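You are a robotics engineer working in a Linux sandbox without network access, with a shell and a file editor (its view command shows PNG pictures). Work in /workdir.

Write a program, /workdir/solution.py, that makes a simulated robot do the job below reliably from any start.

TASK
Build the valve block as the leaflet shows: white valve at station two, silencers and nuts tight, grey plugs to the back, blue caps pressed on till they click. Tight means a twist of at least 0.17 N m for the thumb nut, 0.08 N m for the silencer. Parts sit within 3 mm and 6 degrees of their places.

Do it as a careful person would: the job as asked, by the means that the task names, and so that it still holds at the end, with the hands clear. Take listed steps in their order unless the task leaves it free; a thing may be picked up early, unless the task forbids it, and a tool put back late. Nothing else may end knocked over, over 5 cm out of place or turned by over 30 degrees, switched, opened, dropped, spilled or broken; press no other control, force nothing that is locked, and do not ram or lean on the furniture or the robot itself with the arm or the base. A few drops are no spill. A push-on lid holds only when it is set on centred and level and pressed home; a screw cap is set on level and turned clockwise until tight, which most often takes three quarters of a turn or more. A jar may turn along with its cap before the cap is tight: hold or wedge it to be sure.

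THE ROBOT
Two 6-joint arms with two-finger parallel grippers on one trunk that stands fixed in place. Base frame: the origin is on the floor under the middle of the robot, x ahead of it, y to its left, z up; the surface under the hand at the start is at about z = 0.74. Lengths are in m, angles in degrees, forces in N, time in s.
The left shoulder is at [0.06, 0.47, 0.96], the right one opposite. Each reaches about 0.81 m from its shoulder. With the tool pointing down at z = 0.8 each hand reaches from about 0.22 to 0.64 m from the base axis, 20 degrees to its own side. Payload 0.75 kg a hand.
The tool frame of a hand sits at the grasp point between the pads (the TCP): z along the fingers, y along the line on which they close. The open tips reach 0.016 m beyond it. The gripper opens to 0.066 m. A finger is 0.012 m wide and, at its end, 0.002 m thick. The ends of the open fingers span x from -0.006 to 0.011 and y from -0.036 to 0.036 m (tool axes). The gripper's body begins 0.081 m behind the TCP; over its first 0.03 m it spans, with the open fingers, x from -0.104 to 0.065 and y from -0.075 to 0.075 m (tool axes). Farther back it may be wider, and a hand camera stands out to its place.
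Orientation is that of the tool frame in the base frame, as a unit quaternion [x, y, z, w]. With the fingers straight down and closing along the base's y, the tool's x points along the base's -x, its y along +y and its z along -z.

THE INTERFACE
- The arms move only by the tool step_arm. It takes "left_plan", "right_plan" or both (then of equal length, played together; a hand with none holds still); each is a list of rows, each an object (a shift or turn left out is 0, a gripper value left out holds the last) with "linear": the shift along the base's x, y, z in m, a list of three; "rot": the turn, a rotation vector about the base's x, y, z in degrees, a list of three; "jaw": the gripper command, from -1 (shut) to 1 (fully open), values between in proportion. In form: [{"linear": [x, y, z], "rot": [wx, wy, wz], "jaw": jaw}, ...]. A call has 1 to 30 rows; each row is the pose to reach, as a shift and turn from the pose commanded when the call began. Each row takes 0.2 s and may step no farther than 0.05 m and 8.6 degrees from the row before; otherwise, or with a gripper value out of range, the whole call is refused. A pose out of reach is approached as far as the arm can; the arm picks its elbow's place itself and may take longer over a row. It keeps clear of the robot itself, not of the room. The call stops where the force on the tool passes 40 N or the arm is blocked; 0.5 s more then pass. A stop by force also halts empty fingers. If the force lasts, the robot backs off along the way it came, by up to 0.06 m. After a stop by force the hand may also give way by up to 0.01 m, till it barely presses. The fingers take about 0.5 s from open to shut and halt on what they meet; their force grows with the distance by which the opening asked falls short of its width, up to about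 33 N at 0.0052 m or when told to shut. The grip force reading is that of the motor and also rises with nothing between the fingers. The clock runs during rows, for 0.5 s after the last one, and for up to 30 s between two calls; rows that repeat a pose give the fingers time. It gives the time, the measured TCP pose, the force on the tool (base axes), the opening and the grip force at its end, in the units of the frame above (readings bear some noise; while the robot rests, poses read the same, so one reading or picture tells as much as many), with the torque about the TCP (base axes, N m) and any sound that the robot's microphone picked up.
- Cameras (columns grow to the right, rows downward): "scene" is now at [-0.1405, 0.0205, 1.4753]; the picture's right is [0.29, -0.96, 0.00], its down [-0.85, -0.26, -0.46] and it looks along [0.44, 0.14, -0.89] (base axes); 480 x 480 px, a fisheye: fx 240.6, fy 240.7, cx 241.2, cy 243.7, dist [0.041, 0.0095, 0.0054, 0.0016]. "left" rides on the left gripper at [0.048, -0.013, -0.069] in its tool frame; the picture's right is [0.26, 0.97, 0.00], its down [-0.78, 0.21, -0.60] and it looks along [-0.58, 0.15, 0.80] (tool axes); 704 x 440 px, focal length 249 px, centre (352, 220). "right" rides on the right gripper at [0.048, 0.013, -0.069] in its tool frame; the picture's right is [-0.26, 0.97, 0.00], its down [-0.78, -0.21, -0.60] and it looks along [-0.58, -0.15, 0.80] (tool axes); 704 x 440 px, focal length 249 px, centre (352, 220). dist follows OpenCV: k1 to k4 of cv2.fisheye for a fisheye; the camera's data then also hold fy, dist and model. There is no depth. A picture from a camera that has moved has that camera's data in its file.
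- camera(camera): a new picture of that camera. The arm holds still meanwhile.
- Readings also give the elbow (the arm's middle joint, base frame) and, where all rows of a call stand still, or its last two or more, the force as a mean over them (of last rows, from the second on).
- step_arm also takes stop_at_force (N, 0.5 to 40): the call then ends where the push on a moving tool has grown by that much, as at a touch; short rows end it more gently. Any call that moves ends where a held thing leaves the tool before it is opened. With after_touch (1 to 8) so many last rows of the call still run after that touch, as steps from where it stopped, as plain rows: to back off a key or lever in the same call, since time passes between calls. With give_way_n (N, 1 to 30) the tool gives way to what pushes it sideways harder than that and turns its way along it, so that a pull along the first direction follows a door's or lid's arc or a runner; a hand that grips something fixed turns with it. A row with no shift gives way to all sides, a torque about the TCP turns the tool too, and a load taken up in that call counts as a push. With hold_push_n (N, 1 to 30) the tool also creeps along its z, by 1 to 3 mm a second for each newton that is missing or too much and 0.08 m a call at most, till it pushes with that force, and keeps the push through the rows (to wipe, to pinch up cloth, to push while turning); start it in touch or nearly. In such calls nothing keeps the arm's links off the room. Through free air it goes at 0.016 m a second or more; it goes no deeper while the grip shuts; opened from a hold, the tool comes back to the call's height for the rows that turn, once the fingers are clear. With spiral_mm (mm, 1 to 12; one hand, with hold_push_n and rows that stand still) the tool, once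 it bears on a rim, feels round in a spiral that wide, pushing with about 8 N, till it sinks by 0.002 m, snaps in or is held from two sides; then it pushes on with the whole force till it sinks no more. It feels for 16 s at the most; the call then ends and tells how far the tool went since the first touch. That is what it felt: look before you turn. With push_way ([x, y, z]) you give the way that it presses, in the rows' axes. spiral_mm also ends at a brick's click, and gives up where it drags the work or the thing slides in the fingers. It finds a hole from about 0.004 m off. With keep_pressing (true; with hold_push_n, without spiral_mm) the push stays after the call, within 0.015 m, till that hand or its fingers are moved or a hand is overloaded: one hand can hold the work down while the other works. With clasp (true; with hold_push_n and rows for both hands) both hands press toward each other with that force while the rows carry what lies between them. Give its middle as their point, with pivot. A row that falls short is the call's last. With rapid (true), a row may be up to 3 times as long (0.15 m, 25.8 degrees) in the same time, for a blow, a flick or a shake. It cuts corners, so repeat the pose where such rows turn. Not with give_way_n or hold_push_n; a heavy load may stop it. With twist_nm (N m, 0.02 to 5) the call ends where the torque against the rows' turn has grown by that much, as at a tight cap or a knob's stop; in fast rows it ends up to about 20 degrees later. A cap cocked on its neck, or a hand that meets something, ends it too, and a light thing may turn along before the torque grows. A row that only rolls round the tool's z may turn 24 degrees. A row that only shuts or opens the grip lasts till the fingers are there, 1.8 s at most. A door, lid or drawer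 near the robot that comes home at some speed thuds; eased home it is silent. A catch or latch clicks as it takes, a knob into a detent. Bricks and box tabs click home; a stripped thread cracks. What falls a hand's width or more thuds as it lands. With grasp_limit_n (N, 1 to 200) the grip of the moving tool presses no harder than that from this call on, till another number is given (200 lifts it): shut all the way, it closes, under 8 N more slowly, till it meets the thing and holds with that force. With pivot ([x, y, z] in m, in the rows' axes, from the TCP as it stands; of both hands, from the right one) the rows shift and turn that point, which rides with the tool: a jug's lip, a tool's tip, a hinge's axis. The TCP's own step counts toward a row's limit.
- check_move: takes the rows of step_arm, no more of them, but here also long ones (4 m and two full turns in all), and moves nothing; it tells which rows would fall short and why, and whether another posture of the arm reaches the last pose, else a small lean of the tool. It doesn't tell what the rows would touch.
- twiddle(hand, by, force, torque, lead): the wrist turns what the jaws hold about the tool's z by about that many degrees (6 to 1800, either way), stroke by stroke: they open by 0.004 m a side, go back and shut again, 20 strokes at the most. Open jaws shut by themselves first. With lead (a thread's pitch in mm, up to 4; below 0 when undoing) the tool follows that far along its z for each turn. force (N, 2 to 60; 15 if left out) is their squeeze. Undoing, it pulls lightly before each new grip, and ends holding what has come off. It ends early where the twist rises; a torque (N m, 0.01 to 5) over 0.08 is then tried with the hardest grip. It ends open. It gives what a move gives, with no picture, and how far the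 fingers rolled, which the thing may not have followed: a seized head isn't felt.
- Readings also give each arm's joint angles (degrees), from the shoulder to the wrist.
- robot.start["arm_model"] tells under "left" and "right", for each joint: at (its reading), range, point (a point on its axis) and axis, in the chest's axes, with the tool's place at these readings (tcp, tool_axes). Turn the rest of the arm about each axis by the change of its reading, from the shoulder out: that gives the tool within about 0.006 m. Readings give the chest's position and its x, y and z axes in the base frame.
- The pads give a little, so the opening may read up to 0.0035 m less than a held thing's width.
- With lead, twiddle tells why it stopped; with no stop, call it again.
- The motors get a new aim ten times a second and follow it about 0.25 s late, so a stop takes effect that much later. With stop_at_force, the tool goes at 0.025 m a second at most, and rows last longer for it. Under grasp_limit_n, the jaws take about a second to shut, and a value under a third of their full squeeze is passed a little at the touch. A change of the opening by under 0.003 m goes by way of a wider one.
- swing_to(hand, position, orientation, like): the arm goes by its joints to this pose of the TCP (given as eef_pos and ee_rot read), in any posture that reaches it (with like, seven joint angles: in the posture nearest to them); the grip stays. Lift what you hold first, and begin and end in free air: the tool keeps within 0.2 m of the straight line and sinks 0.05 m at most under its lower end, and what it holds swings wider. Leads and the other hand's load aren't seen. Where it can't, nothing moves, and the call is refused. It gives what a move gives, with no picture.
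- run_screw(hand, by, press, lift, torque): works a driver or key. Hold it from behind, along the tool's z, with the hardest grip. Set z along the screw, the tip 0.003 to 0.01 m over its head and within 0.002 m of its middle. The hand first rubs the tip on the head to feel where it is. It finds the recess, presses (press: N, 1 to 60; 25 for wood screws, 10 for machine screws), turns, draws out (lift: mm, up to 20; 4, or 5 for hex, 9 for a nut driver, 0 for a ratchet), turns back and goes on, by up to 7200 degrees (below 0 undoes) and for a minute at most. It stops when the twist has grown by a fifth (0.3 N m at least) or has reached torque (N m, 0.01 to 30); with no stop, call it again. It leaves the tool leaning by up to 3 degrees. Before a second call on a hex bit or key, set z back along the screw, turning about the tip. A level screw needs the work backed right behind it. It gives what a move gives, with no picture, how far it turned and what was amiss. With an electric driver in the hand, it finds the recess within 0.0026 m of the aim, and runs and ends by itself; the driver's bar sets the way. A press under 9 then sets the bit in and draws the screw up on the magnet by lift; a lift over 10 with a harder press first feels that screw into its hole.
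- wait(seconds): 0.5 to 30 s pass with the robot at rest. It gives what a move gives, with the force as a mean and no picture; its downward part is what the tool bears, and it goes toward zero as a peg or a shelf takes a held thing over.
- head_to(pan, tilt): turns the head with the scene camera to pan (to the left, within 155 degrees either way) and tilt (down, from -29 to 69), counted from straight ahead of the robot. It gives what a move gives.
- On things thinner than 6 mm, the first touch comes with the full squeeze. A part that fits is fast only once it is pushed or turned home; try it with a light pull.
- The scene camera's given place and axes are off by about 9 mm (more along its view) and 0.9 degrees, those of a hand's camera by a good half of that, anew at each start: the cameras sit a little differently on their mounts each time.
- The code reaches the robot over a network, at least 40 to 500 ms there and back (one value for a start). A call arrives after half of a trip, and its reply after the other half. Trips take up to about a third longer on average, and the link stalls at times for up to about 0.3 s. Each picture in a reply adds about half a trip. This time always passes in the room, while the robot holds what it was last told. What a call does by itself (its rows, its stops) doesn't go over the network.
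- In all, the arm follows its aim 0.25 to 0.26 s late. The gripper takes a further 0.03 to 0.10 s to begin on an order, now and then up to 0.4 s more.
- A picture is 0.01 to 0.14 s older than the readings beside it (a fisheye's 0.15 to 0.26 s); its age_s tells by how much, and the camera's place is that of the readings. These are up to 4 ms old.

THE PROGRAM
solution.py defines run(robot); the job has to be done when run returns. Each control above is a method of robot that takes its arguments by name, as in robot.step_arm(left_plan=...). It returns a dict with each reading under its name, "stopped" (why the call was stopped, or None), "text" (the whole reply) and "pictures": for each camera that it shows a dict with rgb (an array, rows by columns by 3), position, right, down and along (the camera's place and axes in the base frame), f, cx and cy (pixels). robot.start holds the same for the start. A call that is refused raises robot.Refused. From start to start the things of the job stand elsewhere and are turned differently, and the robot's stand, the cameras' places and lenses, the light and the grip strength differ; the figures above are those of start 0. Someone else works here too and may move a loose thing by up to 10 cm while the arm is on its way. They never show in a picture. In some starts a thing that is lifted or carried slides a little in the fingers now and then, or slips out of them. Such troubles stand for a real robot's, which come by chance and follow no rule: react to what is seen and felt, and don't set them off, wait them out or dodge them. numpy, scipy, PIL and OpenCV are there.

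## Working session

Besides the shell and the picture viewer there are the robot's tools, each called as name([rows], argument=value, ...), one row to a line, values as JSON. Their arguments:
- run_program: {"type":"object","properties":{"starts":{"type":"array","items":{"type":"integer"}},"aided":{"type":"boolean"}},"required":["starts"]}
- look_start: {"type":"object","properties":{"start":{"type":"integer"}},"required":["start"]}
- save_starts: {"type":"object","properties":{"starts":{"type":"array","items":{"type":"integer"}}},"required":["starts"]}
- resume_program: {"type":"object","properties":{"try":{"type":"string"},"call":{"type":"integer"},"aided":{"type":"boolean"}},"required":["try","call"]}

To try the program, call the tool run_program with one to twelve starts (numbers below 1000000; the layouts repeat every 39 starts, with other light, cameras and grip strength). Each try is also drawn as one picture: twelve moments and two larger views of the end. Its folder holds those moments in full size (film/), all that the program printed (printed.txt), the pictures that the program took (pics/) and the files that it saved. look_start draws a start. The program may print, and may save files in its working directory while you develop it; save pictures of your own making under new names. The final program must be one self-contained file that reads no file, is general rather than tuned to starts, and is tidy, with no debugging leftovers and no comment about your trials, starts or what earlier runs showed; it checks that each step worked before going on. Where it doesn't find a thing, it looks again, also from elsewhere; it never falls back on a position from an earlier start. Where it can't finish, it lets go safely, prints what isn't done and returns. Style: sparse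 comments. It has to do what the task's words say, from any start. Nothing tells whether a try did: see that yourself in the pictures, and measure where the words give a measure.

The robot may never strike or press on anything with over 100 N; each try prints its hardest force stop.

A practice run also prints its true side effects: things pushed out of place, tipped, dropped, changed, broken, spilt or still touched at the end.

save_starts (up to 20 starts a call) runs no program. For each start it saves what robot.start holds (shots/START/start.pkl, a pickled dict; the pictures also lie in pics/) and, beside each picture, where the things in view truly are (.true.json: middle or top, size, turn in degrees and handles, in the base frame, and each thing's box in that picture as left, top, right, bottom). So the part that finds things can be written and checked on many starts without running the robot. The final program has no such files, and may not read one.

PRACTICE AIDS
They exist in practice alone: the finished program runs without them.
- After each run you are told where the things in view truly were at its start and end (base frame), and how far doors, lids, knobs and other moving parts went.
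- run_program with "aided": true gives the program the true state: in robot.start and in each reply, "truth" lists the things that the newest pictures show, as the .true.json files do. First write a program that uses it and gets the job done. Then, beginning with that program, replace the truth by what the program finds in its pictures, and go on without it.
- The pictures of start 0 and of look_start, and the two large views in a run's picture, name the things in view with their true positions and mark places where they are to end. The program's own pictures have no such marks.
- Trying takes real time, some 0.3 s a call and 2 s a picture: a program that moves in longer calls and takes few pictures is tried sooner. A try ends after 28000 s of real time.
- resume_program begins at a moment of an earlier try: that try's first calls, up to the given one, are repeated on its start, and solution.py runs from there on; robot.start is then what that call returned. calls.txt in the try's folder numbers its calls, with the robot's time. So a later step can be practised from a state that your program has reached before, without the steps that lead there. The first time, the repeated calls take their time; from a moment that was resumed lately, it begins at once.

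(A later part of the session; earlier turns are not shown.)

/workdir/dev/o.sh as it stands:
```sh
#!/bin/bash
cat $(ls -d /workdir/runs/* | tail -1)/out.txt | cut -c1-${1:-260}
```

```bash
cd /workdir; dev/o.sh 200 | head -150
```

```text
#6 manifold left q 0.83 seen 650 [-16.86 -13.58  -3.4   -3.45  -0.4   -1.15]
#8 manifold left q 0.83 seen 766 [ 0.28 -3.57  2.1  -0.43 -0.65  0.1 ]
#12 manifold left q 0.77 seen 557 [-2.28  0.9   0.01  0.1   0.13  0.2 ]
#26 manifold right q 0.83 seen 755 [  6.73 -21.95  -0.83  -0.74  -0.33  -0.25]
#42   found seal 0.94 [ 503. -347.  754.   90.    0.]
#42   found rest 0.55 [ 478. -346.  741.   90.    0.]
#42   found bar 0.84 [ 433. -346.  754.   90.    0.]
#42   found valve 0.72 [485. 321. 739. 137.   0.]
#42   found valve 0.72 [402. 263. 740.  10.   0.]
#42   found valve 0.72 [652. 175. 739.  68.   0.]
#42   found white valve 0.73 [ 497.  206.  740. -157.    0.]
#42   found silencer 0.81 [ 287. -263.  740.    0.    0.]
#42   found silencer 0.75 [ 373. -294.  739.   -0.    0.]
#42   found holder 0.54 [ 278. -275.  740.   66.    0.]
#42   found cap 0.95 [290.  -0. 740.   0.   0.]
#42   found cap 0.92 [333.  52. 740.   0.   0.]
#42   found cap 0.9 [294. -52. 740.  -0.   0.]
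#42   found cap 0.86 [256.  67. 740.   0.   0.]
#42   found coil 0.94 [ 535.  126.  740. -175.    0.]
#42   found coil 0.9 [580. 197. 740.  14.   0.]
#42   found coil 0.87 [537. -36. 740. 139.   0.]
#42   found coil 0.87 [340. 254. 740. -84.   0.]
#42   found nut 0.81 [252. -67. 739.   0.   0.]
#42   found nut 0.76 [ 352. -213.  739.    0.    0.]
#42 CK survey 100 cpu 68
#42 SITE [424. -18. 740. -96.   0.] -> [424. -18. 740. -96.   0.] []
#42 CK  100 cpu 71
#42 CK  100 cpu 71
#42 MOVE silencer right w 16 [ 373. -294.  739.   -0.    0.] lean 22 -> [300. 130. 740. -30.   0.] lean 22 [70. 56. 56. -5. 47. 12.]
#45   locate True 0.87 [-0.1  1.2  0.4  0.1 -0.   0. ]
#54   picked True 0.72 w 14.8 [-0.3  0.   0.  -0.3 -1.5  0. ]
#66 MOVE silencer left w 16 [300. 131. 740. -30.   1.] lean 1 -> seat -134.0 lean 0 [-41.  43.  74.  -4.  65.  -4.]
#71   locate True 0.85 [-1.2 -2.7  2.1  0.1  0.2 -0. ]
#82   home 10 [  0.2  -1.8 -57.5   0.2  -0.4   0.1] [ 0.3 -1.6 -1.4 -0.1 -0.4 -0.2]
#85   picked True 0.79 w 14.8 [-1.4 -0.  -0.6 -0.2  0.1  0. ]
#88   at [  -1.7   -1.    24.3 -113.7    0.4] truth [-1.4 -2.1 24.  28.   1. ] F [-2. -0.  3.]
#95   home 7 [  0.8  -1.8 -17.3   0.3   0.3   0. ] [-0.6 -0.4 -4.   0.  -0.2  0.2]
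#98   at [   0.3   -0.3    3.7 -113.7    0.6] truth [ 0.5 -0.9  4.  26.   0. ] F [ 3. -2. 13.]
#105 manifold left q 0.64 seen 246 [-0.4  -2.41  0.01  0.    0.    0.51]
#132   roll {'twist_nm': 0.07} 13 [-0.2  -0.17 -0.12] 14.4 torque grew by the amount aske
#142   roll {'twist_nm': 0.1} -157 [ 0.3   0.03 -0.09] 14.4 torque grew by the amount aske
#147   SITS silencer 0.8 [-0.   0.   0.  -0.   0.2] truth None
#147 CK  298 cpu 76
#147 MOVE silencer right w 16 [ 287. -263.  740.    0.    0.] lean 0 -> seat 134.0 lean 0 [ 42.  35.  88.   1.  57. -13.]
#151   locate True 0.81 [-2.3 11.1  5.7  0.   0.1 -0. ]
#159   picked True 0.75 w 14.8 [-0.   0.  -1.6 -0.1  0.4 -0. ]
#161   at [ -0.4   1.3  22.2 -93.3   0.9] truth [ -0.4   2.7  23.  -27.    1. ] F [ 1. -0.  3.]
#168   at [  0.2  -0.2   3.1 -93.3   0.3] truth [  0.7   0.8   4.  -24.    0. ] F [-5. -6. 13.]
#175 manifold right q 0.79 seen 246 [ 0.38 -2.23  0.02  0.03 -0.   -0.86]
#190   home 10 [ 0.6 -1.2 -2.5  1.  -0.9  0.2] [ 0.6  0.8 -0.   0.6  0.3 -0.2]
#205   home 9 [ 4.7  2.2  1.   0.8 -0.6 -0.1] [ 0.9  0.2 -1.9  0.3 -0.  -0.1]
#208   roll {'twist_nm': 0.07} -19 [ 0.09 -0.17 -0.16] 14.8 torque grew by the amount aske
#212 manifold right q 0.77 seen 233 [ 0.67 -1.73 -0.02  0.03 -0.01 -0.69]
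#219   roll {'twist_nm': 0.1} -144 [-0.08  0.12 -0.03] 14.4 torque grew by the amount aske
#224   SITS silencer 0.72 [-0.  -0.1 -0.3  0.   0.1] truth None
#224 CK  420 cpu 79
#224 MOVE seal right w 56 [ 503. -347.  754.   90.    0.] lean 8 -> seat 0.0 lean 8 [ 51.  52.  61.   5.  62. -35.]
#227   locate True 0.91 [ 0.8  0.2 -0.   0.1  0.1  0.2]
#234   picked True 0.88 w 54.8 [ 0.3  0.   0.6 -0.4 -0.3  0. ]
#236   at [  -0.4    1.4   26.8 -179.9    0.2] truth [-0.2  2.  27.   0.   0. ] F [3. 2. 3.]
#246   at [  -1.     0.7    2.  -180.     0.5] truth [-0.1  1.   2.   0.   1. ] F [ 3.  3. 16.]
#251   SITS seal 0.89 [ 0.5 -0.2 -0.7 -0.1  0.4] truth [-0.1  1.  30.   0.   0. ]
#251 CK  460 cpu 82
#251 MOVE valve left w 22 [402. 263. 740.  10.   0.] lean 8 -> seat -60.0 lean 8 [-51.  45.  69.   2.  63. 134.]
#256   locate True 0.68 [-1.5  0.  -0.5  0.2  0.3 -0.1]
#263   picked True 0.63 w 21.5 [-0.   0.   1.1 -0.   0.9  0. ]
#265   at [-1.1 -1.7 21.2  0.1  1. ] truth [-0.2 -1.3 21.   0.   1. ] F [-4.  4.  2.]
#275   home 10 [  1.5  -1.2 -14.2  -0.3  -0.9  -0.1] [ 0.1 -0.  -0.1  0.3 -0.2  0.1]
#279   at [ 0.   0.7 -0.1  0.1  0.5] truth [-0.4  0.7  0.   0.   1. ] F [-7. 10.  6.]
#284   SITS valve 0.71 [-0.4  0.3  0.1 -0.4  0.1] truth [-60.4   0.7  34.   -1.    0. ]
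#284 CK  512 cpu 85
#284 MOVE white valve left w 22 [ 497.  206.  740. -157.    0.] lean 7 -> seat -20.0 lean 8 [-54.  52.  55.   2.  70. 132.]
#288   locate True 0.77 [ 0.7  1.2  1.   0.1 -0.3 -1.4]
#296   picked True 0.68 w 21.5 [-0.5 -0.   1.5  0.1  0.2 -0. ]
#299   at [-2.7  0.3 21.8  0.4  0.5] truth [-2.2  0.7 21.   0.   1. ] F [ 1. -4.  3.]
#307   at [-0.3  0.9 -0.4 -0.3  0.4] truth [0.8 1.  0.  0.  0. ] F [-2.  2. 10.]
#312   SITS white valve 0.74 [0.1 0.6 0.3 0.4 0.2] truth [-19.2   1.   34.    0.    0. ]
#312 CK  562 cpu 89
#312 MOVE valve left w 22 [485. 321. 739. 137.   0.] lean 15 -> seat 20.0 lean 15 [-59.  56.  47.   9.  70. 125.]
#316   locate True 0.65 [ 2.4  1.2 -2.  -0.  -0.6  0.2]
#324   picked True 0.63 w 21.5 [-0.9  0.   0.6 -0.  -0.8  0. ]
#327   held 0.76 [ 1.3 -0.3 -1.9  1.   0.9  0.3]
#327   at [-2.3  2.  24.7  0.1  1.5] truth [-1.1  2.  25.   0.   1. ] F [ 0. -2.  2.]
#336   home 9 [ -2.2  -2.  -17.7  -1.1   1.   -0.1] [ 0.8  1.  -3.7  0.5 -0.3  0.5]
#339   at [ 2.3  1.2  7.1 -0.   0.9] truth [2.  1.3 7.  0.  2. ] F [-10.  13.   6.]
#342   at [-0.5 -0.2 21.7  0.1  0.3] truth [ 0.1  0.1 21.   0.   1. ] F [ 2. -2.  3.]
#350   at [-0.2  0.9 -0.2  0.2  0.6] truth [0.  1.1 0.  0.  0. ] F [-2. -3. 14.]
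#355   SITS valve 0.65 [ 0.   0.6  0.3 -0.   0.2] truth [20.1  0.1 34.   0.   0. ]
#355 CK  629 cpu 93
#355 MOVE valve left w 22 [652. 175. 739.  68.   0.] lean 30 -> [ 270. -150.  740.   30.    0.] lean 30 [-72.  55.  60.   8.  38. -18.]
#359   locate True 0.73 [-1.8 -0.2  1.  -0.2  0.2  0.4]
#366   picked True 0.59 w 21.5 [ 0.5  0.  -0.2  0.1  0.5 -0. ]
#378 MOVE valve right w 22 [ 272. -155.  745.   30.    1.] lean 1 -> seat 60.0 lean 0 [49. 43. 72.  1. 66. 55.]
#383   locate True 0.69 [-0.1 -3.4 -6.4 -0.  -0.1  0.7]
#391   picked True 0.52 w 21.5 [ 0.9  0.  -2.6  0.3 -0.9  0. ]
#394   at [ 0.   0.5 20.7  0.2  1.4] truth [ 0.2  1.3 21.   0.   1. ] F [-0. -1.  2.]
#403   at [ 0.2 -0.4 -0.4  0.1  0.3] truth [ 0.4 -0.7  0.   0.   1. ] F [-2. -2.  9.]
#408   SITS valve 0.66 [ 0.3 -0.2 -0.1 -0.5  0.2] truth [60.3  0.3 34.   0.   0. ]
#408 CK  719 cpu 98
#408 MOVE bar right w 16 [ 433. -346.  754.   90.    0.] lean 0 -> seat 0.0 lean 0 [ 54.  51.  54.   1.  76. 149.]
#411   locate True 0.98 [ 5.4  0.6 -4.1  0.   0.1  0.4]
#419   picked True 0.81 w 15.2 [ 0.5  0.  -2.1 -0.4  0.   0. ]
#422   held 0.93 [ 0.1 -0.2  1.4 -0.1  0.   0. ]
#422   at [-1.1  0.7 37.  -0.2  0.6] truth [  -6.5    1.2   38.  -180.     1. ] F [2. 2. 3.]
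#431   at [-0.6  0.4 19.6  0.   0.7] truth [  -5.4    0.4   22.  -180.     0. ] F [ 3.  2. 12.]
#434   held 0.91 [ 0.1  0.1  1.6 -0.  -0.3  0. ]
#434   at [ 2.6 -1.3 35.3  0.1  0.2] truth [  -2.2   -1.3   36.  -180.     1. ] F [ -8. -11.  -1.]
#441   home 7 [  1.6   2.4 -13.3   0.   -0.2  -0.1] [-0.   0.6 -1.5  0.6  0.4  0. ]
#444   no manifold 0.49
#444 TROUBLE the manifold isn't where it was
#447    >> step_arm ['right hand out of reach, approached as far as the arm can: row 17 (row 17: joint 2 at its end (1 is at the shoulder); short by 0.011 m and 1.0 degrees)']
#448 TROUBLE the bar doesn't sit right in the fingers
#448   held 0.18 [0. 0. 0. 0. 0. 0.]
#449    >> step_arm ['right hand out of reach, approached as far as the arm can: row 5 (row 5: joint 2 at its end (1 is at the shoulder); short by 0.005 m and 0.0 degrees)']
#450    >> step_arm ['right hand out of reach, approached as far as the arm can: row 2 (row 2: joint 2 at its end (1 is at the shoulder); short by 0.015 m and 3.0 degrees)']
#452    >> step_arm ['right hand out of reach, approached as far as the arm can: row 7 (row 7: joint 2 at its end (1 is at the shoulder); short by 0.006 m and 0.0 degrees)']
#454    >> step_arm ['right hand out of reach, approached as far as the arm can: row 5 (row 5: joint 2 at its end (1 is at the shoulder); short by 0.011 m and 1.0 degrees)']
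#456   home 8 [ 16.6  53.6 -35.8  -1.3  -0.3  -0.8] [  2.1   3.6   0.1 -14.5   5.4   0.3]
#463 MOVE bar left w 16 [288. 148. 747.  29.  16.] lean 11 -> seat 0.0 lean 8 [-52.  53.  49.  -9.  74.  47.]
#467   locate False 0.96 [-6.2 -2.6 -5.3 -9.8 12.1 -1.3]
#467   picked False 0.18 w 65.9 
#467 MOVE bar left w 16 [285. 144. 740.  29.   0.] lean 7 -> seat 0.0 lean 8 [-52.  53.  49.  -9.  74.  47.]
#471   locate True 0.98 [-1.   0.3  0.1 -0.   0.   0. ]
#480   picked True 0.89 w 15.2 [-0.7  0.   0.1  0.  -0.9 -0. ]
#482   held 0.89 [-0.4  0.1 -0.1  0.5 -7.4  0.2]
#482   at [ 1.5 -1.7 36.5 -0.3  7.1] truth [ -0.2  -1.1  23.  179.    7. ] F [-2.  2.  2.]
#491   at [ 0.1  0.6 -0.3  0.1  1.1] truth [  -0.4    0.9   -1.  -180.     1. ] F [ 2. -4.  4.]
#496   SITS bar 0.8 [ 0.   0.5 -0.1  0.2  0.1] truth [   0.6  -15.    68.  -180.     0. ]
#496 CK  863 cpu 106
#496 MOVE nut left w 24 [252. -67. 739.   0.   0.] lean 0 -> seat -98.0 lean 0 [-47.  40.  72.  -4.  70.  -9.]
#499   locate True 0.69 [-4.2  3.3  5.3 -0.  -0.1 -0. ]
#507   picked True 0.6 w 22.6 [ 0.5 -0.  -0.1 -0.1 -0.1  0. ]
#510   at [  1.3  -0.3  25.7 -89.3   0.5] truth None F [1. 0. 2.]
#517   held 0.72 [-0.2 -0.1  0.9  0.1  2.1  0. ]
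#517   at [  1.7   0.9   7.4 -89.5   2.6] truth None F [-1. -0. 14.]
#537   home 13 [ -1.3   0.2 -13.   -0.5  -1.1  -0.3] [ 1.   0.6 -3.9  0.1 -0.1  0.1]
#585   roll {'twist_nm': 0.07} 43 [ 0.12  0.28 -0.12] 22.6 torque grew by the amount aske
#595   roll {'twist_nm': 0.21} -133 [ 0.13  0.12 -0.37] 22.6 torque grew by the amount aske
#600   SITS nut 0.84 [ 0.  -0.1  0.2  0.   0.1] truth None
#600 CK  1037 cpu 109
#600 MOVE nut right w 24 [ 352. -213.  739.    0.    0.] lean 0 -> seat 98.0 lean 0 [48. 33. 84.  1. 63. -7.]
#604   locate True 0.79 [-5.6  1.   3.8 -0.  -0.  -0. ]
#614   picked True 0.59 w 22.6 [0.7 0.  1.1 0.1 0.5 0. ]
#617   held 0.64 [-0.6  0.2 -0.  -0.1  2.1 -0. ]
#617   at [ -0.3   1.   29.4 -57.1   2.5] truth [   1.2    0.3   28.  -129.     1. ] F [2. 1. 3.]
#625   held 0.83 [-0.1 -0.1  0.4  0.1  1.3  0. ]
#625   at [ -0.5   0.9   6.3 -57.1   1.6] truth [   0.1    1.2    5.  -129.     0. ] F [-4. -6. 15.]
#645   home 13 [ -2.3  -1.9 -13.1   1.1  -2.3   1.3] [-0.1  0.4 -2.   0.1  0.1 -0.1]
#691   roll {'twist_nm': 0.07} 53 [-0.06  0.13 -0.25] 22.6 torque grew by the amount aske
#703   home 8 [ 1.9 -0.3  1.6  0.7  0.5 -2.2] [-0.2  0.2 -1.8  0.3  0.2  0.2]
```

```bash
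cd /workdir && wc -l src/*.py && cat src/a_geom.py src/b_shape.py src/c_kin.py src/d_parts.py
```

```text
  105 src/a_geom.py
  124 src/b_shape.py
   43 src/c_kin.py
  151 src/d_parts.py
  199 src/e_vision.py
   96 src/f_find.py
  259 src/g_arm.py
   93 src/h_plan.py
  218 src/i_bench.py
  317 src/j_job.py
 1605 total
"""Builds the valve block with two arms. Lengths are in mm, angles in degrees."""
import collections
import contextlib
import functools
import itertools
import operator

import cv2
import numpy as np
from scipy.optimize import lsq_linear
from scipy.spatial import ConvexHull
from scipy.spatial.transform import Rotation

HANDS = ("left", "right")
TABLE = 740.0
UP = np.array([0.0, 0.0, 1.0])
norm = np.linalg.norm


class Trouble(Exception):
    """A step didn't work."""


# ---------------------------------------------------------------- poses

def pose(shift=(0, 0, 0), turn=(0, 0, 0)):
    T = np.eye(4)
    T[:3, :3] = cv2.Rodrigues(np.radians(np.asarray(turn, float)))[0]
    T[:3, 3] = shift
    return T


def tr(x=0.0, y=0.0, z=0.0):
    return pose((x, y, z))


def rx(a):
    return pose(turn=(a, 0, 0))


def ry(a):
    return pose(turn=(0, a, 0))


def rz(a):
    return pose(turn=(0, 0, a))


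def inv(T):
    out = np.eye(4)
    out[:3, :3] = T[:3, :3].T
    out[:3, 3] = -T[:3, 3] @ T[:3, :3]
    return out


def apply(T, points):
    return np.asarray(points, float) @ T[:3, :3].T + T[:3, 3]


def yawed(point, yaw):
    return pose(point, (0, 0, yaw)) @ pose(-np.asarray(point))


def turn_of(T):
    return Rotation.from_matrix(T[:3, :3]).as_rotvec(degrees=True)


def twist_of(T):
    return np.r_[T[:3, 3], turn_of(T)]


def yaw_of(T):
    return np.degrees(np.arctan2(T[1, 0], T[0, 0]))


def tilt_of(T):
    return np.degrees(np.arccos(np.clip(T[2, 2], -1, 1)))


def wrap(a, period=360.0):
    return (a + period / 2) % period - period / 2


def unit(v):
    v = np.asarray(v, float)
    return v / np.maximum(norm(v, axis=-1, keepdims=True), 1e-9)


def lattice(*axes):
    return np.array(list(itertools.product(*axes)), float)


def spread(*sigmas):
    return np.diag(np.square(np.array(sigmas, float)))


def about(frame, cov):
    """The covariance of a shift and turn in the given frame, as seen from the frame outside it."""
    R = frame[:3, :3]
    A = np.block([[R, np.radians(np.cross(frame[:3, 3], R.T).T)], [0 * R, R]])
    return A @ cov @ A.T


DOWN = ry(180)


# ---------------------------------------------------------------- shapes

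# Ranges of blueness, greenness and brightness, on a log scale and counted from the mat's.
COLOURS = {"mat": (-0.06, 0.06, -0.04, 0.04, -0.6, 0.3), "teal": (0.15, 1, 0.21, 1, -1.3, 0.6),
           "blue": (0.45, 2, -0.2, 0.18, -1.4, 0.6), "red": (-2, -0.65, -1, -0.13, -1.2, 0.5),
           "brass": (-2, -0.55, 0.08, 0.5, -1.3, 0.7), "black": (-0.35, 0.1, -0.06, 0.05, -3, -0.45),
           "white": (-0.5, -0.2, -0.05, 0.05, 0.05, 1.2), "grey": (-0.5, -0.12, -0.05, 0.07, -0.7, 1),
           "slate": (-0.28, -0.1, -0.05, 0.02, -1.2, 0.15)}


def thinned(rows, most):
    return rows[np.arange(len(rows)) * 0.618034 % 1 * len(rows) < most]


class Shape:
    """Convex solids, with points on their edges and coloured points on their faces."""

    def __init__(self, spacing=2.0):
        self.spacing = spacing
        self.hulls, self.corners, self.barrels = [], [], []
        self.edges = np.zeros((0, 14))  # point, tangent, two face normals, polarity, weight
        self.skin = np.zeros((0, 8))  # point, normal, area, colour

    def solid(self, corners):
        corners = np.asarray(corners, float)
        self.corners.append(corners)
        self.hulls.append(np.unique(ConvexHull(corners).equations.round(5), axis=0))
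        self.points = np.vstack(self.corners)
        self.middle = (self.points.min(0) + self.points.max(0)) / 2
        self.radius = norm(self.points - self.middle, axis=1).max()
        return self

    def edge(self, points, tangent, one, other, polarity=0, weight=1.0):
        columns = [np.broadcast_to(c, points.shape) for c in (points, unit(tangent), one, other)]
        columns.append(np.tile([polarity, weight], (len(points), 1)))
        if weight:
            self.edges = np.vstack([self.edges, np.hstack(columns)])
        return self

    def paint(self, points, normal, area, colour):
        if colour:
            same = np.tile([area / len(points), list(COLOURS).index(colour)], (len(points), 1))
            self.skin = np.vstack([self.skin, np.c_[points, np.broadcast_to(normal, points.shape), same]])

    def steps(self, length, least=2):
        n = max(least, round(length / self.spacing))
        return (np.arange(n)[:, None] + 0.5) / n

    def line(self, a, b, one, other, polarity=0, weight=1.0):
        a, b = np.asarray(a, float), np.asarray(b, float)
        return self.edge(a + self.steps(norm(b - a)) * (b - a), b - a, one, other, polarity, weight)

    def patch(self, corner, u, v, colour):
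        grid = [corner + s * u + t * v for s in self.steps(norm(u) / 2.5, 1) for t in self.steps(norm(v) / 2.5, 1)]
        self.paint(np.array(grid), unit(np.cross(u, v)), norm(np.cross(u, v)), colour)

    def box(self, xs, ys, zs, colour, top=1.0, sides=1.0, foot=0.5):
        ring = np.array([[xs[i], ys[j], zs[0]] for i, j in ((0, 0), (1, 0), (1, 1), (0, 1))], float)
        rise = UP * (zs[1] - zs[0])
        out = unit(np.cross(np.roll(ring, -1, 0) - ring, UP))
        for i, (a, b) in enumerate(zip(ring, np.roll(ring, -1, 0))):
            self.line(a + rise, b + rise, UP, out[i], 0, top)
            self.line(a, b, -UP, out[i], 0, foot)
            self.line(a, a + rise, out[i - 1], out[i], 0, sides)
            self.patch(a, b - a, rise, colour)
        self.patch(ring[0] + rise, ring[1] - ring[0], ring[3] - ring[0], colour)
        self.patch(ring[0], ring[3] - ring[0], ring[1] - ring[0], colour)
        return self.solid(np.vstack([ring, ring + rise]))

    def spokes(self, radius):
        a = 2 * np.pi * self.steps(2 * np.pi * radius, 12)
        return np.hstack([np.cos(a), np.sin(a), 0 * a])

    def hole(self, centre, radius, polarity=1, weight=1.0, face=UP):
        out = self.spokes(radius)
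        return self.edge(centre + radius * out, np.cross(face, out), face, face, polarity, weight)

    def barrel(self, xy, radius, zs, colour, top=1.0, sides=1.0, foot=0.5):
        out = self.spokes(radius)
        low, high = (np.r_[xy, z] + radius * out for z in zs)
        self.edge(high, np.cross(UP, out), UP, out, 0, top)
        self.edge(low, np.cross(UP, out), -UP, out, 0, foot)
        if sides:
            self.barrels.append((np.array(xy, float), radius, zs[0] + self.steps(zs[1] - zs[0]) * (zs[1] - zs[0]), sides))
        levels = self.steps((zs[1] - zs[0]) / 2.5, 1)
        for t in levels:
            self.paint((low + t * (high - low))[::2], out[::2], 6.3 * radius * (zs[1] - zs[0]) / len(levels), colour)
        for rim, face in ((high, UP), (low, -UP)):
            self.paint((rim - 0.35 * radius * out)[::2], face, 3.1 * radius ** 2, colour)
        a = np.radians(np.arange(0, 360, 30))
        return self.solid([[xy[0] + radius * np.cos(t), xy[1] + radius * np.sin(t), z] for t in a for z in zs])

    def hides(self, eye, points, margin=-0.3):
        """Which points lie behind one of the solids as seen from the eye."""
        hidden = np.zeros(len(points), bool)
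        for planes in self.hulls:
            start = (planes[:, :3] @ eye + planes[:, 3] - margin)[:, None]
            slope = planes[:, :3] @ (points - eye).T
            t = -start / np.where(np.abs(slope) < 1e-9, 1e-9, slope)
            hidden |= np.where(slope < 0, t, 0).max(0) < np.where(slope >= 0, t, 1).min(0)
        return hidden

    def outline(self, eye, most=9999):
        """The edge points that the eye sees, with the silhouettes of the round solids."""
        sight = unit(eye - self.edges[:, :3])
        facing = np.maximum((sight * self.edges[:, 6:9]).sum(1), (sight * self.edges[:, 9:12]).sum(1))
        rows = [self.edges[facing > 0.05]]
        for xy, radius, heights, weight in self.barrels:
            d = eye[:2] - xy
            if norm(d) > 1.2 * radius:
                for a in np.arctan2(d[1], d[0]) + np.array([-1, 1]) * np.arccos(radius / norm(d)):
                    row = np.r_[xy + radius * np.array([np.cos(a), np.sin(a)]), 0, UP, UP, UP, 0, weight]
                    rows.append(row + heights * np.eye(14)[2])
        rows = thinned(np.vstack(rows), most)
        return rows[~self.hides(eye, rows[:, :3])]


    def face(self, eye, most):
        """The skin points that the eye sees, each with the area that it sees of it."""
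        skin = thinned(self.skin, 4 * most)
        skin[:, 6] *= (unit(eye - skin[:, :3]) * skin[:, 3:6]).sum(1)
        skin = skin[skin[:, 6] > 0]
        return skin[~self.hides(eye, skin[:, :3])]

# ---------------------------------------------------------------- kinematics

SHOULDER = {"left": np.array([60.0, 470.0, 960.0]), "right": np.array([60.0, -470.0, 960.0])}
UPPER_ARM, FOREARM, HAND, CRANK = 305.9, 300.0, 199.8, 11.27
JOINT_LOW = np.array([-170, -100, 28, -170, 8, -172])
JOINT_HIGH = np.array([170, 68, 170, 170, 123, 172])


def chain(hand, q):
    """The tool's pose, and a point and the direction of each joint's axis."""
    T, points, axes = pose(SHOULDER[hand]), [], []
    for angle, k, length in zip(q + np.array([0, CRANK, -CRANK, 0, 0, 0]), (2, 1, 1, 2, 1, 2),
                                (0, UPPER_ARM, FOREARM, 0, HAND, 0)):
        points.append(T[:3, 3])
        axes.append(T[:3, k])
        T = T @ (rz(angle) if k == 2 else ry(angle)) @ tr(z=length)
    return T, np.array(points), np.array(axes)


def forward(hand, q):
    return chain(hand, q)[0]


def backward(hand, T):
    """Joint angles for one pose or many; the elbow comes out straight where it is too far."""
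    w = T[..., :3, 3] - HAND * T[..., :3, 2] - SHOULDER[hand]
    d = np.clip(norm(w, axis=-1), 50, UPPER_ARM + FOREARM - 1e-6)
    waist = np.arctan2(w[..., 1], w[..., 0])
    bend = np.arccos((d * d - UPPER_ARM ** 2 - FOREARM ** 2) / (2 * UPPER_ARM * FOREARM))
    lift = np.arccos(unit(w)[..., 2]) - np.arccos((d * d + UPPER_ARM ** 2 - FOREARM ** 2) / (2 * d * UPPER_ARM))
    x, y, z = np.moveaxis(T[..., :3, :3], (-2, -1), (0, 1))
    x, y = np.cos(waist) * x + np.sin(waist) * y, np.cos(waist) * y - np.sin(waist) * x
    x, z = np.cos(lift + bend) * x - np.sin(lift + bend) * z, np.sin(lift + bend) * x + np.cos(lift + bend) * z
    wrist = np.arctan2(y[2], x[2]), np.arccos(np.clip(z[2], -1, 1)), np.arctan2(z[1], -z[0])
    return np.degrees(np.stack([waist, lift, bend, *wrist], -1)) - [0, CRANK, -CRANK, 0, 0, 0]


def strain(q):
    """What a posture costs: more with the elbow nearly straight or a joint near its end."""
    room = np.minimum(q - JOINT_LOW, JOINT_HIGH - q)
    cost = (np.maximum(0, 1 - room / (10, 3, 32, 80, 20, 22)) ** 2).sum(-1) * 14 + abs(q[..., 5]) / 200
    return np.where(room.min(-1) > 0, cost, np.inf)


# ---------------------------------------------------------------- the parts

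STATIONS = (-60, -20, 20, 60)
PORTS = ((-134, 8), (134, 8))
STUDS = ((-98, -16), (98, -16))
DECK, STEM_Y = 30, 12


def manifold_shape():
    s = Shape(4.0).box((-157.8, 157.8), (-49.8, 49.8), (0, 6), "grey", sides=0)
    s.box((-149.8, 149.8), (-29.8, 29.8), (6, DECK), "grey")
    s.solid(list(itertools.product((-73, 73), (-46, -30), (9, 19))))
    s.spacing = 1.5
    for x in STATIONS:
        for y in (-10, 0, 10):
            s.hole((x, y, DECK), 2.5)
        for y in (-20, 20):
            s.barrel((x, y), 2.4, (DECK, 39.3), None, 0.3, 0.3, 0.3)
    for port, stud in zip(PORTS, STUDS):
        s.hole((*port, DECK), 4.9)
        s.barrel(stud, 6.8, (DECK, 69), None, 0.2, 0.2, 0.2).barrel(stud, 2.8, (69, 90.6), None)
    return s


def silencer_shape():
    s = Shape(1.5).barrel((0, 0), 4.7, (0, 7), "brass", top=0).barrel((0, 0), 9, (7, 12), "brass", 0.1, 0.1, 0.1)
    return s.barrel((0, 0), 8.05, (12, 36), "brass").hole((0, 0, 38), 6.5, 0)


def seal_shape():
    s = Shape(3.0).box((-76, 76), (-28, 28), (0, 4), "red", sides=0)
    s.spacing = 1.5
    for x, y in itertools.product(STATIONS, range(-20, 21, 10)):
        s.hole((x, y, 4), 2.55, 0)
    return s


def valve_shape(colour):
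    s = Shape().box((-10.9, 10.9), (-27.8, 27.8), (0, 9.7), None, top=0.6)
    s.box((-10.85, 10.85), (-27.7, 27.7), (9.7, 31.1), colour, foot=0)
    s.box((-10.6, 10.6), (-27.6, -3), (31.8, 34.5), colour, sides=0, foot=0.2)
    s.spacing = 1.3
    return s.barrel((0, STEM_Y), 4.4, (32, 63.4), None, sides=0.5, foot=0.2).hole((0, STEM_Y, 65), 3.5, 0, 0.5)


def bar_shape():
    s = Shape(3.0).box((-107.9, 107.9), (-7.9, 7.9), (0, 10), "grey")
    s.spacing = 1.0
    return s.hole((-98, 0, 10), 3.45, 0).hole((98, 0, 10), 3.45, 0)


def nut_shape():
    s = Shape(1.5).barrel((0, 0), 11.65, (1, 12.6), None, 0.3, 0.6, 0.3).hole((0, 0, 14), 10.7, 0)
    s.paint(np.vstack([r * s.spokes(r) + 14 * UP for r in (6, 8.5)]), UP, 330, "grey")
    s.spacing = 0.7
    return s.hole((0, 0, 14), 3.15)


def coil_shape():
    s = Shape().box((-11, 11), (-13, 13), (0, 27.8), "black").box((-8, 8), (13, 24.2), (9.2, 23.8), "grey")
    s.spacing = 1.2
    s.hole((0, 0, 27.8), 4.85).hole((0, 0, 0), 4.85, face=-UP)
    return s.barrel((0, 19.1), 2.2, (23.8, 25.5), None, 0.5, 0, 0)


def cap_shape():
    s = Shape(1.5).barrel((0, 0), 8.9, (0.5, 11.2), "blue", top=0.5).hole((0, 0, 12), 8.35, 0)
    s.paint(np.array([[0, 0, 12.0]]), UP, 100, "blue")
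    return s.hole((0, 0, 0), 4.5, face=-UP)


def holder_shape():
    s = Shape(3.0).box((-45, 45), (-20, 20), (0, 14), "slate")
    s.spacing = 1.5
    return s.hole((-22, 0, 14), 6.2).hole((22, 0, 14), 6.2)


def rest_shape():
    s = Shape(4.0).box((-95, 95), (-62, 62), (0, 3), "grey", sides=0, foot=0)
    for x in (-50, 50):
        s.box((x - 4, x + 4), (-60, 60), (3, 15), None, sides=0)
    return s


def leaflet_shape():
    s = Shape(8.0)
    for low in range(0, 264, 44):
        s.solid([(x, side * (97 - 0.36 * z), z) for x in (-210, 210) for side in (-1, 1) for z in (low, low + 44)])
    sheet, face = [(-210, -2, 264), (-210, -97, 0), (210, -97, 0), (210, -2, 264)], unit((0, -1, 0.36))
    for a, b in zip(sheet, sheet[1:]):
        s.line(a, b, face, face)
    return s


SHAPES = {"manifold": manifold_shape(), "silencer": silencer_shape(), "seal": seal_shape(),
          "valve": valve_shape("teal"), "white valve": valve_shape("white"), "bar": bar_shape(),
          "nut": nut_shape(), "coil": coil_shape(), "cap": cap_shape(),
          "holder": holder_shape(), "rest": rest_shape(), "leaflet": leaflet_shape()}


class Kind:
    """A kind of thing: its colour, the turn after which it looks the same, and how it can lie."""

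    def __init__(self, name, colour, period, turns=(), levels=(0,)):
        self.colour, self.period, self.levels = colour, period, levels
        shape = SHAPES[name]
        self.rests = [tr(*-apply(R, shape.middle)[:2], -apply(R, shape.points)[:, 2].min()) @ R for R in turns]
        self.rests.insert(0, tr(*-shape.middle[:2]))


SIDES = [ry(90), ry(-90), rx(90), rx(-90)]
KINDS = {row[0]: Kind(*row) for row in (
    ("seal", "red", 180, [], (0, 15)), ("rest", "grey", 180), ("bar", "grey", 180), ("valve", "teal", 360, SIDES),
    ("white valve", "white", 360, SIDES), ("silencer", "brass", 0, [rx(92), rx(180)]), ("holder", "slate", 180),
    ("cap", "blue", 0, [rx(90), rx(180)]), ("coil", "black", 360, SIDES + [rx(180)]), ("nut", "grey", 0, [rx(90)]))}
# Where a part is pinched: the point between the pads, the tool's yaw, the width there and a cost.
PINCHES = {"silencer": [((0, 0, 27), 0, 16, 0)], "seal": [((0, 0, 0.5), 0, 56, 0)], "bar": [((0, 0, 5), 0, 16, 0)],
           "valve": [((0, -4, 24), 90, 22, 0), ((0, 0, 22), 0, 56, 2)], "nut": [((0, 0, 7), 0, 24, 0)],
           "coil": [((0, 0, 16), 90, 22, 0), ((0, 5.5, 16), 0, 37, 2)], "cap": [((0, 0, 6), 0, 18, 0)]}
# How far over its seat a part meets its pin, stud or port, and how low it must sink to be on it.
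ENTRIES = {"silencer": (7, 5.7), "seal": (10, 6), "valve": (7, 3.5), "bar": (22, 6), "nut": (12, 9),
           "coil": (35, 6), "cap": (7, 6)}
PINCHES["white valve"], ENTRIES["white valve"] = PINCHES["valve"], ENTRIES["valve"]
TWISTS = {"silencer": 0.1, "nut": 0.21}

# The leaflet's steps: each part and its seat in the manifold's frame.
STEPS = ([("silencer", tr(*xy, 23)) for xy in PORTS]
         + [("seal", tr(z=DECK))]
         + [("white valve" if x == STATIONS[1] else "valve", tr(x, 0, 34)) for x in STATIONS]
         + [("bar", tr(0, -16, 69))]
         + [("nut", tr(*xy, 79)) for xy in STUDS]
         + [("coil", tr(x, STEM_Y, 64)) for x in STATIONS]
         + [("cap", tr(x, STEM_Y, 92)) for x in STATIONS])
COUNTS = collections.Counter([kind for kind, _ in STEPS] + ["rest", "holder"])


def headings(kind, rest, step):
    """Yaws at about that step, without those that look alike."""
    period = KINDS[kind].period if abs(rest[2, 2]) > 0.9 else 360
    return np.linspace(0, period, max(1, round(period / step)), endpoint=False)


class Thing:
    def __init__(self, kind, T, score=0.0):
        self.kind, self.shape, self.T, self.score = kind, SHAPES[kind], T, score
        self.seat = None

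    def middle(self):
        return apply(self.T, self.shape.middle)
```

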